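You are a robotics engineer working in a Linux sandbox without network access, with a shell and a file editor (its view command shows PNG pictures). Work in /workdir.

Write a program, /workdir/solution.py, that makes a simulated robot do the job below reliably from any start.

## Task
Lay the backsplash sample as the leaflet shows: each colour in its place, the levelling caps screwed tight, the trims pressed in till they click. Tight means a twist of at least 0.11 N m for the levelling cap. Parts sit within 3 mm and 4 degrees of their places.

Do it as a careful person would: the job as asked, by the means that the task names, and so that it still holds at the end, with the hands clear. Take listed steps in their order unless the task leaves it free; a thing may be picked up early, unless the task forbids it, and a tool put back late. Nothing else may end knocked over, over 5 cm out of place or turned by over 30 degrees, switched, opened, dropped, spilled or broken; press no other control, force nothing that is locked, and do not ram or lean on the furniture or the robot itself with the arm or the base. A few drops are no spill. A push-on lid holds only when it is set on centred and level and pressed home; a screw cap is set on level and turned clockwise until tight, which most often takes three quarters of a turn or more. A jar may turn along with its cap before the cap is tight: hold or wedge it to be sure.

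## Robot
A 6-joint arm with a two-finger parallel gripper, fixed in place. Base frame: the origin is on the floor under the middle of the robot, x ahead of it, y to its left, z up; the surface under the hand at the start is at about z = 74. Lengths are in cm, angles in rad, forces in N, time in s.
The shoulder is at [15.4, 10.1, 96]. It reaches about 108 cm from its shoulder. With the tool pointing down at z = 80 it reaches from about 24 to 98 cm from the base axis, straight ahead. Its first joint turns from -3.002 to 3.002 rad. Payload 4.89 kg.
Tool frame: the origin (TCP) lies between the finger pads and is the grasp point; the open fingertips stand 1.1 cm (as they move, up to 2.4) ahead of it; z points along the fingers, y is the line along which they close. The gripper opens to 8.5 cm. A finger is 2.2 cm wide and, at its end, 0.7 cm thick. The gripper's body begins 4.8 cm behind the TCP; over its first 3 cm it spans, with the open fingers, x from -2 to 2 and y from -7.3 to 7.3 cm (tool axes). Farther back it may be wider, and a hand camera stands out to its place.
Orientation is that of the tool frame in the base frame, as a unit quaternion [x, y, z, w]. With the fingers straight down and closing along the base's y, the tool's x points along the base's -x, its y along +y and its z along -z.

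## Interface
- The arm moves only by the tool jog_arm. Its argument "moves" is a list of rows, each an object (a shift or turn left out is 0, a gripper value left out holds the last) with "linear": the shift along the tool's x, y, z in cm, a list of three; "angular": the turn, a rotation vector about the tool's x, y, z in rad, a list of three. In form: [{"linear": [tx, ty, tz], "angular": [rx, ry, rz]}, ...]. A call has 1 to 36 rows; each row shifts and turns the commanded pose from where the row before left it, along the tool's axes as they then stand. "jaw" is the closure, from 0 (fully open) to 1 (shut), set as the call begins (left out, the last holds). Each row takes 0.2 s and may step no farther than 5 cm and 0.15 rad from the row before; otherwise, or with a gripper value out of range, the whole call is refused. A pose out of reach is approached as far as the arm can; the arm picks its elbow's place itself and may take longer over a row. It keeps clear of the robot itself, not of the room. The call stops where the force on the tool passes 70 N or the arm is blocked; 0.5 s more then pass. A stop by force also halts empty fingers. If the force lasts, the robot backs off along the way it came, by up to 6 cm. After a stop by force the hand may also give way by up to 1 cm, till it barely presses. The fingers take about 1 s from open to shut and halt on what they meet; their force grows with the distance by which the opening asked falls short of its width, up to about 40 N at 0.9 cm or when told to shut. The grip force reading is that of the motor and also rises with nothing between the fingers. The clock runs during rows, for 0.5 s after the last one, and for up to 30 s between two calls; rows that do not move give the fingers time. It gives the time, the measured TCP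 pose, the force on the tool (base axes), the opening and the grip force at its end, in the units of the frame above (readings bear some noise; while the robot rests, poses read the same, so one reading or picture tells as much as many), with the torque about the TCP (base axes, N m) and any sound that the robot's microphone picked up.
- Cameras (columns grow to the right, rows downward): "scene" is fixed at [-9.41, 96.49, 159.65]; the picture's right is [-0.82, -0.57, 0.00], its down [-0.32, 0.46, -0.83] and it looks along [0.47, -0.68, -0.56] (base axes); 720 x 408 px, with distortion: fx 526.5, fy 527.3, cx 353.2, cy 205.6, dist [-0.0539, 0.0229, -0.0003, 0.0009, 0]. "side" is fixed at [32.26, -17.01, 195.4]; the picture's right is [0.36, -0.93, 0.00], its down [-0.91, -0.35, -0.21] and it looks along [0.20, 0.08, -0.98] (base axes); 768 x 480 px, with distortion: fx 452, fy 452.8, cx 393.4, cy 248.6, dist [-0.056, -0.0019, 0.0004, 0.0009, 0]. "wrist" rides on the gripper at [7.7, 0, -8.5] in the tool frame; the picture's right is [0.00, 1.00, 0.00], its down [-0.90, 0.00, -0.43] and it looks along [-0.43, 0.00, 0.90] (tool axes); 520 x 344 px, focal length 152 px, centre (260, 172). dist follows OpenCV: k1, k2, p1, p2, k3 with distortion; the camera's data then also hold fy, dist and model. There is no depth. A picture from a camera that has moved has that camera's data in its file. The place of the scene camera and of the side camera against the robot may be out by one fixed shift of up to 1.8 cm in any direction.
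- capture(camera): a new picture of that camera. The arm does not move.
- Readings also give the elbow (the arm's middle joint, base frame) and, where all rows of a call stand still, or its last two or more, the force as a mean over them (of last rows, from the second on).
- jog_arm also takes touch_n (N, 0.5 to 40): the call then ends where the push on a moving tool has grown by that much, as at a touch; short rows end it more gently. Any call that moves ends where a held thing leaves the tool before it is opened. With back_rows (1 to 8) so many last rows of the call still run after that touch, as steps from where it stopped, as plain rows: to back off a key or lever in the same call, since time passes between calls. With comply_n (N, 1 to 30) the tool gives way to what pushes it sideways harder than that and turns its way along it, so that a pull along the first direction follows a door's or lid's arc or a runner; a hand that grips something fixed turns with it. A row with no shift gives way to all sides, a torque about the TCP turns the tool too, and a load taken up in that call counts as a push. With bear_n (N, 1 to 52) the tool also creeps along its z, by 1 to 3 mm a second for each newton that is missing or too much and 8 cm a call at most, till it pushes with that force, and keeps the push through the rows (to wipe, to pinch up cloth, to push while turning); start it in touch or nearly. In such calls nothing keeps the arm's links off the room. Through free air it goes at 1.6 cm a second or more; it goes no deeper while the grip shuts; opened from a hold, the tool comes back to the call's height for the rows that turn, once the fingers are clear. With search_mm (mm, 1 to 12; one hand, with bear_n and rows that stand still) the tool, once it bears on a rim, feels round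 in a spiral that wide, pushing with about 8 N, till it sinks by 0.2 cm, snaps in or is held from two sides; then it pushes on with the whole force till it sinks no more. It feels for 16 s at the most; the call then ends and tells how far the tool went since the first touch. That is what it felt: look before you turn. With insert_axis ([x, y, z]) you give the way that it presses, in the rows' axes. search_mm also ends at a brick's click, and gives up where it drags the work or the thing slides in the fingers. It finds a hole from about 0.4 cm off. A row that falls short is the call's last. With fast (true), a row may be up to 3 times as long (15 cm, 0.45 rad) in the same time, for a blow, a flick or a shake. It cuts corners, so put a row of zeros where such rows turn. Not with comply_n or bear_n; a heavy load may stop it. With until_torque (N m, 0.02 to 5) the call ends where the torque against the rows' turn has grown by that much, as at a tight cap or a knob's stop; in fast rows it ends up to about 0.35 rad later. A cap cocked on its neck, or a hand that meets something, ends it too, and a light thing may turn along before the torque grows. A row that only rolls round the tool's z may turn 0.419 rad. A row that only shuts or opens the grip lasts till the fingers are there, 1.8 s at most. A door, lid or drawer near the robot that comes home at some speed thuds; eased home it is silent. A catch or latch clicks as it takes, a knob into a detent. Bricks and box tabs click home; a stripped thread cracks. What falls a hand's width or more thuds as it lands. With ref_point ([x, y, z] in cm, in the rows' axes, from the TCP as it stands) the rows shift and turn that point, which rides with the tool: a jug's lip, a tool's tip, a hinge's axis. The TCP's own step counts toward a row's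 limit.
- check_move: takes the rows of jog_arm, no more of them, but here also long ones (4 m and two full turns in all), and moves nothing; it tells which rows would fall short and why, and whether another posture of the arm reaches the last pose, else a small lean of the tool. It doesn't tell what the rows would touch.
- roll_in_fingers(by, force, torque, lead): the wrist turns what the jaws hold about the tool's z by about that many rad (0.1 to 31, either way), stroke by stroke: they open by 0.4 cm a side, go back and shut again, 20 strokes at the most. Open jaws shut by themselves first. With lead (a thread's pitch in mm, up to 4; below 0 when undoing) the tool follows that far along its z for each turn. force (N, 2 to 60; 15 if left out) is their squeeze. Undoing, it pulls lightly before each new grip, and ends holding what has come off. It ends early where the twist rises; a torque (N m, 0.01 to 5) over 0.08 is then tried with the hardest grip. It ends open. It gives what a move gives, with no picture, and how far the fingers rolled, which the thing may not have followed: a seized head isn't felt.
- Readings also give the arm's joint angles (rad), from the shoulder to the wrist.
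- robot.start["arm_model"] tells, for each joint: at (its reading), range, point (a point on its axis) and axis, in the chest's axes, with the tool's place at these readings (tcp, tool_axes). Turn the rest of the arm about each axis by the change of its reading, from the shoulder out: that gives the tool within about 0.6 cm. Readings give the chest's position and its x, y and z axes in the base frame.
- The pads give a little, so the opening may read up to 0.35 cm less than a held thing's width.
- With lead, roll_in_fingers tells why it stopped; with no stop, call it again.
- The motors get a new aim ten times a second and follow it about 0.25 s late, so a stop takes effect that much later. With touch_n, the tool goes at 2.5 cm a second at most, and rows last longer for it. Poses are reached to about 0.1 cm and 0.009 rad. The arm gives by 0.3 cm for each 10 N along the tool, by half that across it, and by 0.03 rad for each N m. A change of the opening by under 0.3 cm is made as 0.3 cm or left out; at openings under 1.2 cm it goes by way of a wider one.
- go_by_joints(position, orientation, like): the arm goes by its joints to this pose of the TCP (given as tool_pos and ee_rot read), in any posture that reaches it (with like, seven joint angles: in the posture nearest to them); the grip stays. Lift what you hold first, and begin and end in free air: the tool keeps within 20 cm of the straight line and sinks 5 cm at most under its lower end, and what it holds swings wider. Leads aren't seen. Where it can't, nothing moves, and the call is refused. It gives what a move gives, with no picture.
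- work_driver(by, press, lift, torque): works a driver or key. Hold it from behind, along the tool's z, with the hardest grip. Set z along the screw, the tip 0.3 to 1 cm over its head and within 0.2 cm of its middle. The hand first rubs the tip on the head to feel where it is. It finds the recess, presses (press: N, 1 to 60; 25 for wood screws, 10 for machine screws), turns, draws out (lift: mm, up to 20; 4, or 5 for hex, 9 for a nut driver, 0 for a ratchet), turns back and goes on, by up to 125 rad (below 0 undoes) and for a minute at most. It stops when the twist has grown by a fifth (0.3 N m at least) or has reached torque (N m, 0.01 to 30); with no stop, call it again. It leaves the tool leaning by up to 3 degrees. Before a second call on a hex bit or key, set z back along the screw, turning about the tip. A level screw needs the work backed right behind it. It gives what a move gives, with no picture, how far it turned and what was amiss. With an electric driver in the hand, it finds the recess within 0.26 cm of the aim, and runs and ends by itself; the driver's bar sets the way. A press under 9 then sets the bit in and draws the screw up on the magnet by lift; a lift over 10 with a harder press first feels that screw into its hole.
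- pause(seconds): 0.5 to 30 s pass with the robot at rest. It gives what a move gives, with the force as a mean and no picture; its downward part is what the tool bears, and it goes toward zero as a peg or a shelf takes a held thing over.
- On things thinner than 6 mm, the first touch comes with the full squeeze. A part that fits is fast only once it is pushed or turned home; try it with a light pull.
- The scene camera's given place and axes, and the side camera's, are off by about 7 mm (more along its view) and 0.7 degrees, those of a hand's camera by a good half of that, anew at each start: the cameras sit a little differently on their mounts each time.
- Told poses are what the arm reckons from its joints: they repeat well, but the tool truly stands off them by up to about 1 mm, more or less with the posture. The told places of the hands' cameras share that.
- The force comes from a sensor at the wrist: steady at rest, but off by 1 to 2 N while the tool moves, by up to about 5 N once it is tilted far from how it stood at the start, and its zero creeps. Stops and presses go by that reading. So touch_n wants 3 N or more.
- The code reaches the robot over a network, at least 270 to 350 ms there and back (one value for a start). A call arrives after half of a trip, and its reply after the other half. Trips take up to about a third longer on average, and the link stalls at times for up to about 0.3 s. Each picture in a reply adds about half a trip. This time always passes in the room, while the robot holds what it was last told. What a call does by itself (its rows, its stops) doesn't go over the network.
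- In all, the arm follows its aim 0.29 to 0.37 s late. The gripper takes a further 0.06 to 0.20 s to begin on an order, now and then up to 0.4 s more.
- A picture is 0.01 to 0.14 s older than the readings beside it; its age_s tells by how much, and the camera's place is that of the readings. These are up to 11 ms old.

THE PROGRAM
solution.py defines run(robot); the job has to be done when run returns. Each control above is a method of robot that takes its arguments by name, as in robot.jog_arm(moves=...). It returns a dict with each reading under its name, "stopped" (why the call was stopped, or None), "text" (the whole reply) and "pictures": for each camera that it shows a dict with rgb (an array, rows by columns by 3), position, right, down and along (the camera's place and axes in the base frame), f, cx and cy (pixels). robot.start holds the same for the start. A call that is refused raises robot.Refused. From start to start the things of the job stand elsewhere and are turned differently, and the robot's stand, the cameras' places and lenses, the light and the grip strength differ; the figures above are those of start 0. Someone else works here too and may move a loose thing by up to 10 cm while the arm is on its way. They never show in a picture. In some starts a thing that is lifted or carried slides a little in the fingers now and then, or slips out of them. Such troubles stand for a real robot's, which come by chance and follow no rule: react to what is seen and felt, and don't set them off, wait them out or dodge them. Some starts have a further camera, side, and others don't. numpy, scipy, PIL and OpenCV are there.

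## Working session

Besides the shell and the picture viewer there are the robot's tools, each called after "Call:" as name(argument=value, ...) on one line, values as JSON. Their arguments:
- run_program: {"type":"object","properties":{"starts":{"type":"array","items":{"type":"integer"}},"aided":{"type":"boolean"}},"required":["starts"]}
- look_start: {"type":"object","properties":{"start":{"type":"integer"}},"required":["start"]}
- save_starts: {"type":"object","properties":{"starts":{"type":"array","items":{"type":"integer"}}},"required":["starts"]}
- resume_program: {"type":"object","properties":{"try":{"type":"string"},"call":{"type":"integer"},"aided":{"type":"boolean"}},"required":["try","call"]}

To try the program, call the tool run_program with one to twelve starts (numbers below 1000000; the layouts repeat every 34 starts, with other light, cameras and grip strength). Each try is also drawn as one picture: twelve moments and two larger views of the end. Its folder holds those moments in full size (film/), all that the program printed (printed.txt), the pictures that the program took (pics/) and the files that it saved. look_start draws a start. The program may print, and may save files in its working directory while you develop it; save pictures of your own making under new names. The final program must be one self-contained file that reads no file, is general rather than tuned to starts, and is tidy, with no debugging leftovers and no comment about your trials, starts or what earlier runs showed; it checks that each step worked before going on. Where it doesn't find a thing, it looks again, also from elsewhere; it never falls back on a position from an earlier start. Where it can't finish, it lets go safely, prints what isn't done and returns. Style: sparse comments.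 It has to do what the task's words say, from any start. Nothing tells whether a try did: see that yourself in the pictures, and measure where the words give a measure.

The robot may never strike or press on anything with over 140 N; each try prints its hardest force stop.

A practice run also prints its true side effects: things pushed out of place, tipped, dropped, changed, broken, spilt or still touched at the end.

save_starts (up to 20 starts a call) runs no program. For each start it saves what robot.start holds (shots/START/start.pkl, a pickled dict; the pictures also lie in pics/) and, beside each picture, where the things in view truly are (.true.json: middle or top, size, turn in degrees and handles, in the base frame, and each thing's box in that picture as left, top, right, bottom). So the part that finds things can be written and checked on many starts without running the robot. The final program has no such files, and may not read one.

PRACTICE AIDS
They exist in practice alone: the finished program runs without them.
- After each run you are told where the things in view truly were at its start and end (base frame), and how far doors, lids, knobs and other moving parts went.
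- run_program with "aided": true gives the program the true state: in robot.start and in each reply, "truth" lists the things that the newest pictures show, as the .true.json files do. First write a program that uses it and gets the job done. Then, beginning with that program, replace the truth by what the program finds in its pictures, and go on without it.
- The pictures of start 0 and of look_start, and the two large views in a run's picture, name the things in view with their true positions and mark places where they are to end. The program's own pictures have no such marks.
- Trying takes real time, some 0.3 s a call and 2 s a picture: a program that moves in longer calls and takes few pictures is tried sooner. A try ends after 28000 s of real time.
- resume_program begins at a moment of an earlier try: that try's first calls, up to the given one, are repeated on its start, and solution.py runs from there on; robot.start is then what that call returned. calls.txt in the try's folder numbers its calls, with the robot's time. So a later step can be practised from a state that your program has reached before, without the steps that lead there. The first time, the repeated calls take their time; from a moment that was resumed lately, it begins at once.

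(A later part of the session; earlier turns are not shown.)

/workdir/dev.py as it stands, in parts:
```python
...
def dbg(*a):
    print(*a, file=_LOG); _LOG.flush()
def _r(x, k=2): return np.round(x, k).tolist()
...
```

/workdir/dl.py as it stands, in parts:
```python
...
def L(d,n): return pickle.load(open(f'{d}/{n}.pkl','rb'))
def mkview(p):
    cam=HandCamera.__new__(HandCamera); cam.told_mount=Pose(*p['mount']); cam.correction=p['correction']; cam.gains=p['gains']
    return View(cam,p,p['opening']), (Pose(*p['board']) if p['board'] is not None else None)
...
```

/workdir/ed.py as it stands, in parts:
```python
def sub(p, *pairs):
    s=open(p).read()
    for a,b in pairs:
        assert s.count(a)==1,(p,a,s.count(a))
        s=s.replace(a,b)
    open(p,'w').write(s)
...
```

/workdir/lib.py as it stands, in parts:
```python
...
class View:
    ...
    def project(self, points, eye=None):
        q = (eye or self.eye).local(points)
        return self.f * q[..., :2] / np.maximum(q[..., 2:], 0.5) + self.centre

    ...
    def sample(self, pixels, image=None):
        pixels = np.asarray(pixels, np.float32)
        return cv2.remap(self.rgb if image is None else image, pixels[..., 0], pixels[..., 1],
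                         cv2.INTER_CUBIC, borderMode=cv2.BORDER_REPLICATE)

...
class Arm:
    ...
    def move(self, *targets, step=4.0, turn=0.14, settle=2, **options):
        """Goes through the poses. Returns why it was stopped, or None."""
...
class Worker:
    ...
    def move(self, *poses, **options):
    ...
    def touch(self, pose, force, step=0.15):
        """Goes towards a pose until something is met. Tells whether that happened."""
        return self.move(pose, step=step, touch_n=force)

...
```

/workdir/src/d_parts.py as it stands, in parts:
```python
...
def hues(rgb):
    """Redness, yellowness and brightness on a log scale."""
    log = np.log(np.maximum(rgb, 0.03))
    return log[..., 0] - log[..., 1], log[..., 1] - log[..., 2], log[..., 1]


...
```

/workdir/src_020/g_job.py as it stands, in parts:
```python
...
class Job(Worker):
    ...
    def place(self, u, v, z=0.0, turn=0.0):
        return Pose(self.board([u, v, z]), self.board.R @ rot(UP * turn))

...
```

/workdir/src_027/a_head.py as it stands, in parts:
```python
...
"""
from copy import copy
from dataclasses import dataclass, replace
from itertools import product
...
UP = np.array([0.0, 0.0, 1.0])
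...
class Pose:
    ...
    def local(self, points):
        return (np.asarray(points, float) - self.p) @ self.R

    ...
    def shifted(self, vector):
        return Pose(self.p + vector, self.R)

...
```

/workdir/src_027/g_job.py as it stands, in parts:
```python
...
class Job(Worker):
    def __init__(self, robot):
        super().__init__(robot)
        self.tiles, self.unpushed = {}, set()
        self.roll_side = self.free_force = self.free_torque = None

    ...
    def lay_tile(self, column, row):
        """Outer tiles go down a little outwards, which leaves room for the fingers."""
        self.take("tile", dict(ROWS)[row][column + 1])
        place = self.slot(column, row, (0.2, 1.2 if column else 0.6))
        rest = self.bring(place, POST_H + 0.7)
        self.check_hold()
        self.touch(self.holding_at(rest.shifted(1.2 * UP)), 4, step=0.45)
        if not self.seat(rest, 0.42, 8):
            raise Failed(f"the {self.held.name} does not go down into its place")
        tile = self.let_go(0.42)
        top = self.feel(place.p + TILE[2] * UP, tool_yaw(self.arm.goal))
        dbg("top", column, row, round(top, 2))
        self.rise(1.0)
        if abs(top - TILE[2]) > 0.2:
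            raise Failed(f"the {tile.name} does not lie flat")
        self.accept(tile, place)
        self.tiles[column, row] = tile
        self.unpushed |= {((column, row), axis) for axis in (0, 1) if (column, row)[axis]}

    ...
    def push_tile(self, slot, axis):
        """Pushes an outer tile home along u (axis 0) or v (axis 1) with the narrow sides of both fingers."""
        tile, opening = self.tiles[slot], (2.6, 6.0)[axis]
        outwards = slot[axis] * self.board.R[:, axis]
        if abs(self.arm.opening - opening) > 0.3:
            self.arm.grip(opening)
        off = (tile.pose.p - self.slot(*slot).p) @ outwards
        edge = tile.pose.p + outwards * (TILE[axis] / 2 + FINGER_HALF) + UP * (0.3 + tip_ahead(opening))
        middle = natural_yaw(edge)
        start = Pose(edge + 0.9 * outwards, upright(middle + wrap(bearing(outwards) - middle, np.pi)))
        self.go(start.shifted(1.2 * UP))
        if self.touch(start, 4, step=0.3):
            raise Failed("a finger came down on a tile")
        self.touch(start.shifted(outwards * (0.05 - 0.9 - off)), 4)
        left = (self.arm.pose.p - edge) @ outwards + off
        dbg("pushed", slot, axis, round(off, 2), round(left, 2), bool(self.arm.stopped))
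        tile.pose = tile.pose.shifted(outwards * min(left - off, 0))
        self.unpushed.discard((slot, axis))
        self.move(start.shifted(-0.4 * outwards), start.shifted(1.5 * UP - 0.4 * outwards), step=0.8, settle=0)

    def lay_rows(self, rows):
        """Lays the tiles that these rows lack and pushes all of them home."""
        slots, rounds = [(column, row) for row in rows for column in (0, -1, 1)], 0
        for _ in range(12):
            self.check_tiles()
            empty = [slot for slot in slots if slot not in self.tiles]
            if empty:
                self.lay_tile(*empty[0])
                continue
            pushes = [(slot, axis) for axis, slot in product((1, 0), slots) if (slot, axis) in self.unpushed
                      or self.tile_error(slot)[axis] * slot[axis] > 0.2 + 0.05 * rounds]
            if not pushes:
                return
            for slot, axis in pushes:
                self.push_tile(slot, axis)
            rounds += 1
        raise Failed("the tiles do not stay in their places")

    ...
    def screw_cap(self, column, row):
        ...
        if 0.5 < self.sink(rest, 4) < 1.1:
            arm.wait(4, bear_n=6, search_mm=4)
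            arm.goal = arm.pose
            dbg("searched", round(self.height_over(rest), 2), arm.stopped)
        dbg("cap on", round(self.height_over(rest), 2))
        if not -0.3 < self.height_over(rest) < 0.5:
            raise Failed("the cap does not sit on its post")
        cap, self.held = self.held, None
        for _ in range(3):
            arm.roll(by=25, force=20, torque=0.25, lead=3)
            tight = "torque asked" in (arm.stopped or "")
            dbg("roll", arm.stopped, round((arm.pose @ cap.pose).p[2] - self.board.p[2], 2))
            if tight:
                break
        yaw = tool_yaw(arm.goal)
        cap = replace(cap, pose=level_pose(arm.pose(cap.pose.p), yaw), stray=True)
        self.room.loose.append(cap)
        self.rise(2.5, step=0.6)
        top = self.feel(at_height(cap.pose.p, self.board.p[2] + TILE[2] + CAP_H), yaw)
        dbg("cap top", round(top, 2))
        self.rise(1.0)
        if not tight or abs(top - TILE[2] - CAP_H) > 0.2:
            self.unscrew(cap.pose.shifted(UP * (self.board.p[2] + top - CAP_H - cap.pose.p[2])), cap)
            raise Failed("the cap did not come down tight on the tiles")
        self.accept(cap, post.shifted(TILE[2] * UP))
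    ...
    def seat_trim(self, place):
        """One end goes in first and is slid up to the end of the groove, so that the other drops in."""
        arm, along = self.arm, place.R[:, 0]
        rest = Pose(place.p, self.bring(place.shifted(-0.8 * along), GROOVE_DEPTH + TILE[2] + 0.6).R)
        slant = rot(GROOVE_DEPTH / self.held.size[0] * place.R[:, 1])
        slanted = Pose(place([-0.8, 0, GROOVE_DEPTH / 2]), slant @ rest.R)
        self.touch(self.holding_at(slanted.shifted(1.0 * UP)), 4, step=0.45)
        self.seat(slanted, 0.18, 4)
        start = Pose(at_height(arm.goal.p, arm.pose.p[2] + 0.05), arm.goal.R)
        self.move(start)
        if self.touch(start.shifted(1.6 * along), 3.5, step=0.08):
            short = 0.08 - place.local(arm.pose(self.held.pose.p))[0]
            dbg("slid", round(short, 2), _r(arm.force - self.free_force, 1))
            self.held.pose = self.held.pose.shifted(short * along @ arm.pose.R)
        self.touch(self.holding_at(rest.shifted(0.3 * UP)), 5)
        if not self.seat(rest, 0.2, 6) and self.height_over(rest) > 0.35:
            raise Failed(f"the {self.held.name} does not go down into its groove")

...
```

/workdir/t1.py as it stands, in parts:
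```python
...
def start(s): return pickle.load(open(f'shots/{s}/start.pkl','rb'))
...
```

```bash
cd /workdir && grep -E '^(FINAL|track|pushed|tile \(1, -1|tile \(1, 1|top|seat tile)' runs/027_start22/log.txt | cut -c1-90 | tr '\n' ';' | fold -w 220
```

```text
track [0.03, -0.05] 0.17 0.84 0.84;seat tile 0 2.05 F [-2.6, 2.6, 1.5] spot [3.4, 0.2] Tz 7.1;seat tile 1 0.15 F [-0.4, -0.3, -0.4] spot [2.5, 2.9] Tz 1.0;top 0 0 1.04;track [-0.0, -0.04] 0.21 0.85 0.83;seat tile 0 0.28 
F [-0.9, 2.9, 1.3] spot [1.6, -5.1] Tz -14.2;top -1 0 1.05;track [0.0, -0.03] 0.23 0.9 0.84;seat tile 0 0.32 F [0.0, -0.5, 0.1] spot [1.5, -1.4] Tz 3.0;top 1 0 1.02;track [0.03, -0.03] 0.24 0.9 0.78;pushed (-1, 0) 0 0.28
 0.13 False;pushed (1, 0) 0 -0.0 0.1 False;track [-0.03, -0.0] -0.0 0.95 0.85;pushed (-1, 0) 0 0.3 0.08 False;track [-0.0, 0.02] -0.0 0.95 0.81;track [-0.0, 0.02] -0.0 0.98 0.81;seat tile 0 0.62 F [3.2, 1.5, 6.7] spot [-
5.1, -3.2] Tz 2.0;seat tile 1 0.03 F [-0.0, -0.4, 1.5] spot [-3.4, 3.1] Tz 1.0;top 0 1 1.04;track [-0.03, 0.0] -0.17 0.9 0.8;seat tile 0 0.0 F [-0.0, -0.1, 1.3] spot [1.4, 0.1] Tz 0.0;top -1 1 1.03;track [0.03, -0.01] -0
.04 0.83 0.79;seat tile 0 0.04 F [0.5, 0.2, 0.7] spot [-2.6, -2.2] Tz 1.0;top 1 1 1.04;track [0.01, -0.0] 0.0 0.87 0.77;tile (1, 1) amber 0 0.82 [-0.02, 1.28] -0.1;pushed (0, 1) 1 0.77 -0.01 False;pushed (-1, 1) 1 1.48 -
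0.07 False;pushed (1, 1) 1 1.28 0.56 True;pushed (-1, 0) 0 0.22 0.13 False;pushed (-1, 1) 0 0.52 0.06 False;pushed (1, 1) 0 -0.02 0.16 False;track [0.01, -0.02] -0.04 0.71 0.8;tile (1, 1) amber 0 0.94 [-0.07, 0.5] -0.2;p
ushed (1, 1) 1 0.5 0.05 False;pushed (-1, 1) 0 0.29 0.14 False;track [0.0, 0.01] 0.03 0.93 0.76;tile (1, 1) amber 0 0.96 [-0.08, 0.07] 0.3;pushed (-1, 1) 0 0.31 0.1 False;track [-0.03, 0.02] -0.01 0.94 0.87;tile (1, 1) a
mber 0 0.94 [-0.1, 0.16] 0.2;track [-0.03, 0.01] 0.04 0.98 0.88;tile (1, 1) amber 0 0.95 [-0.09, 0.16] 0.1;seat tile 0 0.06 F [0.0, 0.2, 1.0] spot [-0.5, -1.3] Tz -1.0;top 0 -1 1.03;track [0.0, -0.02] -0.08 0.89 0.74;til
e (1, 1) amber 0 0.96 [-0.06, 0.11] 0.3;seat tile 0 0.07 F [-0.3, 0.1, 2.0] spot [4.3, -2.1] Tz -2.0;top -1 -1 1.03;track [-0.04, 0.01] -0.34 0.89 0.69;tile (1, 1) amber 0 0.98 [-0.13, -0.0] -0.2;seat tile 0 0.04 F [0.4,
 -0.1, 1.1] spot [-4.5, 1.1] Tz 2.0;top 1 -1 1.03;track [0.0, 0.0] -0.12 0.94 0.58;tile (1, 1) amber 0 0.94 [-0.1, -0.09] -0.2;tile (1, -1) white 0 0.81 [0.15, -1.14] -0.0;pushed (0, -1) 1 0.49 0.14 True;pushed (-1, -1) 
1 1.26 0.1 False;pushed (1, -1) 1 1.14 0.78 True;pushed (-1, 1) 0 0.31 0.13 False;pushed (-1, -1) 0 0.38 0.08 False;pushed (1, -1) 0 0.15 0.06 False;track [0.01, -0.0] 0.07 0.81 0.72;tile (1, 1) amber 0 0.95 [-0.1, -0.06
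] -0.4;tile (1, -1) white 0 0.93 [-0.1, -0.66] 0.1;pushed (1, -1) 1 0.66 0.75 True;pushed (-1, 1) 0 0.31 0.04 False;track [0.02, -0.03] 0.26 0.95 0.71;tile (1, 1) amber 0 0.88 [-0.08, -0.11] -0.1;tile (1, -1) white 0 0.9
4 [-0.07, -0.47] -0.3;pushed (1, -1) 1 0.47 0.08 False;track [0.01, 0.03] -0.15 0.92 0.77;tile (1, 1) amber 0 0.92 [-0.09, -0.11] -0.2;tile (1, -1) white 0 0.94 [-0.04, 0.04] 0.0;track [0.02, 0.04] -0.14 0.98 0.79;track 
[0.01, 0.06] -0.09 0.9 0.77;track [-0.05, 0.01] -0.12 0.9 0.79;track [-0.07, 0.05] -0.19 0.92 0.79;track [-0.09, -0.03] -0.17 0.92 0.74;track [-0.1, 0.0] 0.12 0.87 0.85;track [0.01, 0.01] 0.07 0.9 0.81;track [-0.04, 0.08
] -0.24 0.85 0.85;track [-0.01, -0.07] 0.37 0.96 0.82;track [0.0, 0.0] 0.0 0.91 0;track [0.0, 0.0] 0.0 0.97 0;FINAL tealbacksplash_tile 0.12 -5.36 0.5 -0.3 0;FINAL whitebacksplash_tile 10.52 -5.41 0.5 -0.3 0;FINAL amberb
acksplash_tile -10.38 -5.31 0.5 -0.3 0;FINAL whitebacksplash_tile -10.35 0.09 0.5 -1.3 0;FINAL amberbacksplash_tile 0.15 0.04 0.5 -0.3 0;FINAL tealbacksplash_tile -10.33 5.39 0.5 -0.3 0;FINAL amberbacksplash_tile 10.57 5
.39 0.5 -0.3 0;FINAL tealbacksplash_tile 10.55 -0.01 0.5 -0.3 0;FINAL whitebacksplash_tile 0.17 5.44 0.5 -0.3 0;FINAL levelling_cap -4.97 -2.74 2.3 -23.3 0;FINAL levelling_cap -4.94 2.66 2.3 10.7 0;FINAL levelling_cap 5.
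43 -2.79 2.3 52.7 0;FINAL levelling_cap 5.46 2.61 2.3 -56.3 0;FINAL long_trim 0.29 8.84 0.8 -0.3 0;FINAL short_trim 16.55 -0.14 0.8 -0.3 0;FINAL short_trim -16.15 0.02 0.8 -0.3 0;
```

```bash
cd /workdir && cat > k16.py <<'E'
import sys,glob,re,numpy as np
A=[];B=[];T=[]
for d in sorted(glob.glob('runs/%s_start*'%sys.argv[1])):
    last={};F=[]
    for l in open(d+'/log.txt'):
        if l.startswith('tile '):
            n=[float(x) for x in re.findall(r'-?\d+\.?\d*',l)]; last[int(n[0]),int(n[1])]=np.array(n[4:6])
        if l.startswith('FINAL'): F.append(l.split())
    C=np.array([[float(x) for x in w[2:4]] for w in F if 'cap' in w[1]])
    if len(C)!=4 or len(last)!=9: continue
    m=C.mean(0); yaw=np.radians(np.median([float(w[5]) for w in F if 'trim' in w[1]] or [0])); c,s=np.cos(yaw),np.sin(yaw)
    tr={}
    for w in F:
        if 'tile' in w[1]:
            q=np.array([float(x) for x in w[2:4]])-m; q=np.array([c*q[0]+s*q[1],-s*q[0]+c*q[1]]); k=(round(q[0]/10.4),round(q[1]/5.4)); tr[k]=q-np.array(k)*[10.4,5.4]
    a=[];b=[];t=[]
    for k in last:
        for ax in (0,1):
            if k[ax]:
                t.append(tr[k][ax]*k[ax]); a.append(last[k][ax]*k[ax]-t[-1]); b.append((last[k][ax]-last[0,0][ax])*k[ax]-t[-1])
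    print(d[5:],'bias',np.round(m,2),'centre',last[0,0],'abs %.2f+-%.2f rel %.2f+-%.2f true max %.2f'%(np.mean(a),np.std(a),np.mean(b),np.std(b),max(t)))
    A+=a;B+=b;T+=t
print(np.mean(A),np.std(A),np.min(A),np.mean(B),np.std(B),np.min(B),np.mean(T),np.std(T))
E
python3 k16.py '02[267]'
```

```text
022_start0 bias [-0.01 -0.09] centre [0.02 0.08] abs 0.04+-0.09 rel 0.04+-0.08 true max 0.19
022_start1 bias [-0.03  0.  ] centre [ 0.02 -0.05] abs 0.03+-0.07 rel 0.03+-0.08 true max 0.10
022_start33 bias [-0.09 -0.03] centre [0.15 0.1 ] abs 0.04+-0.11 rel 0.04+-0.16 true max 0.15
026_start21 bias [ 0.16 -0.04] centre [0.01 0.  ] abs -0.02+-0.08 rel -0.02+-0.07 true max 0.26
026_start30 bias [ 0.22 -0.04] centre [ 0.08 -0.02] abs -0.01+-0.08 rel -0.01+-0.09 true max 0.15
026_start5 bias [0.05 0.13] centre [0.06 0.16] abs 0.03+-0.10 rel 0.03+-0.08 true max 0.20
026_start9 bias [ 0.21 -0.09] centre [0.07 0.09] abs 0.00+-0.05 rel 0.00+-0.11 true max 0.11
027_start10 bias [ 0.02 -0.08] centre [-0.01  0.05] abs 0.00+-0.05 rel 0.00+-0.06 true max 0.15
027_start12 bias [-0.04 -0.01] centre [ 0.   -0.01] abs 0.00+-0.08 rel 0.00+-0.09 true max 0.10
027_start13 bias [0.08 0.01] centre [0.02 0.09] abs -0.02+-0.09 rel -0.02+-0.06 true max 0.10
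027_start17 bias [-0.03  0.02] centre [0.11 0.34] abs -0.02+-0.09 rel -0.02+-0.28 true max 0.10
027_start19 bias [-0.04 -0.18] centre [0.09 0.01] abs 0.00+-0.04 rel 0.00+-0.07 true max 0.11
027_start20 bias [-0.05 -0.03] centre [-0.02  0.06] abs 0.03+-0.06 rel 0.03+-0.06 true max 0.12
027_start22 bias [ 0.24 -0.07] centre [0.11 0.02] abs 0.01+-0.09 rel 0.01+-0.11 true max 0.20
027_start24 bias [-0.01 -0.04] centre [-0.    0.01] abs -0.01+-0.07 rel -0.01+-0.06 true max 0.20
027_start26 bias [-0.01 -0.01] centre [0.08 0.25] abs -0.04+-0.06 rel -0.04+-0.19 true max 0.15
027_start29 bias [ 0.01 -0.05] centre [0.02 0.06] abs 0.00+-0.06 rel 0.00+-0.06 true max 0.10
027_start3 bias [-0.01 -0.04] centre [ 0.01 -0.01] abs 0.01+-0.07 rel 0.01+-0.07 true max 0.18
027_start8 bias [ 0.01 -0.06] centre [ 0.06 -0.04] abs -0.01+-0.06 rel -0.01+-0.11 true max 0.12
0.00369872491725213 0.07923850179590532 -0.21999999999999964 0.0036987249172521345 0.11585936161919806 -0.4149999999999999 0.03309952069678296 0.0742444638163163
```

```bash
cd /workdir && python3 - <<'E'
from ed import *
sub('src/g_job.py',
("        self.tiles, self.unpushed = {}, set()\n","        self.tiles, self.unpushed, self.balks = {}, set(), Counter()\n"),
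("(0.2, 1.2 if column else 0.6))","(0.35, 1.2 if column else 0.6))"),
('''        """Pushes an outer tile home along u (axis 0) or v (axis 1) with the narrow sides of both fingers."""
''','''        """Pushes an outer tile home along u (axis 0) or v (axis 1) with the narrow sides of both fingers.

        Tells whether it went. One that keeps catching on a spacer counts as a stray again.
        """
'''),
("        self.touch(start.shifted(outwards * (0.05 - 0.9 - off)), 4)\n","        met = self.touch(start.shifted(outwards * (-0.12 - 0.9 - off)), 4)\n"),
('''        self.move(start.shifted(-0.4 * outwards), start.shifted(1.5 * UP - 0.4 * outwards), step=0.8, settle=0)
''','''        self.move(start.shifted(-0.4 * outwards), start.shifted(1.5 * UP - 0.4 * outwards), step=0.8, settle=0)
        if met and left > 0.4:
            self.balks[slot] += 1
            tile.stray = self.balks[slot] % 3 == 0
            return False
        return True
'''),
('''                self.push_tile(slot, axis)
            rounds += 1
''','''                if not self.push_tile(slot, axis):
                    break
            else:
                rounds += 1
'''),
('''        if self.touch(start.shifted(1.6 * along), 3.5, step=0.08):
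            short = 0.08 - place.local(arm.pose(self.held.pose.p))[0]
            dbg("slid", round(short, 2), _r(arm.force - self.free_force, 1))
            self.held.pose = self.held.pose.shifted(short * along @ arm.pose.R)
''','''        for _ in range(3):
            met = self.touch(start.shifted(1.6 * along), 3.5, step=0.08)
            short = met * (0.08 - place.local(arm.pose(self.held.pose.p))[0])
            dbg("slid", round(short, 2), _r(arm.force - self.free_force, 1))
            # A stop well before the end may have been mere rubbing.
            if short < 0.3:
                break
        self.held.pose = self.held.pose.shifted(short * along @ arm.pose.R)
'''))
sub('src/a_head.py',("from copy import copy\n","from collections import Counter\nfrom copy import copy\n"))
E
./build.sh dev.py && python3 -c "import solution"; rm -f log.txt; cat k11.py; cat dl.py
```

```text
from dl import *
d='runs/'+sys.argv[1]; kind,col=sys.argv[2],sys.argv[3].strip('-'); ims=[]
for n in sys.argv[4:]:
    v,b=mkview(L(d,n)); part=Part(kind,sizes_of(kind)[0],b,col); e=evidence(v,part,[])
    ims.append(np.hstack([np.clip(v.rgb*130,0,255).astype(np.uint8),cv2.cvtColor(((e+1)*127).astype(np.uint8),cv2.COLOR_GRAY2RGB)]))
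cv2.imwrite('v/s.png',np.vstack(ims)[...,::-1])
from lib import *
import pickle,time,glob,os,sys
def L(d,n): return pickle.load(open(f'{d}/{n}.pkl','rb'))
def mkview(p):
    cam=HandCamera.__new__(HandCamera); cam.told_mount=Pose(*p['mount']); cam.correction=p['correction']; cam.gains=p['gains']
    return View(cam,p,p['opening']), (Pose(*p['board']) if p['board'] is not None else None)
S18=[0,4,7,13,14,16,21,23,27,28,31,32]
def names(s,pre): return sorted(os.path.basename(f)[:-4] for f in glob.glob(f'runs/018_start{s}/{pre}[0-9].pkl'))
def tr(p):
    t=p['truth']; return (t['things'] if isinstance(t,dict) else t) or []
def scatter(sets,xr,yr,title='',n=440):
    im=np.full((n,n,3),255,np.uint8); f=lambda x,y:(int((x-xr[0])/(xr[1]-xr[0])*n),int(n-(y-yr[0])/(yr[1]-yr[0])*n))
    for x in np.arange(np.ceil(xr[0]*2)/2,xr[1],0.5): cv2.line(im,f(x,yr[0]),f(x,yr[1]),(210,)*3); cv2.putText(im,'%.1f'%x,(f(x,0)[0],n-3),0,0.35,(0,0,0))
    for y in np.arange(np.ceil(yr[0]*2)/2,yr[1],0.5): cv2.line(im,f(xr[0],y),f(xr[1],y),(210,)*3); cv2.putText(im,'%.1f'%y,(2,f(0,y)[1]),0,0.35,(0,0,0))
    for X,Y,c in sets:
        for x,y in zip(X,Y): cv2.circle(im,f(x,y),1,c,-1)
    cv2.putText(im,title,(30,14),0,0.5,(0,0,0)); return im
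```

```bash
cd /workdir && python3 - <<'E'
from dl import *
d='runs/026_start6'; ims=[]
for n in ('p39','p40','p41','p42'):
    p=L(d,n); v,b=mkview(p); ims.append(np.clip(v.rgb*130,0,255).astype(np.uint8))
    for t in tr(p):
        if 'tile' in t['name'] and t.get('tilt',0)>90:
            px=v.project(np.array(t['centre'])+0.5*UP); r=hues(v.sample(px[None,None]+np.random.normal(0,3,(1,50,2)))[0]); print(n,t['centre'],t['tilt'],b.local(t['centre']).round(1),[np.round(np.median(x),2) for x in r])
cv2.imwrite('v/s.png',np.vstack([np.hstack(ims[:2]),np.hstack(ims[2:])])[...,::-1])
E
```

```text
p40 [71.7, 20.5, 76.5] 180 [-0.5  9.1  0.6] [np.float32(0.29), np.float32(0.24), np.float32(-0.16)]
p41 [71.7, 20.5, 76.5] 180 [-0.5  9.1  0.6] [np.float32(0.26), np.float32(0.23), np.float32(-0.02)]
p42 [71.7, 20.5, 76.5] 180 [-0.5  9.1  0.6] [np.float32(0.26), np.float32(0.23), np.float32(0.12)]
```

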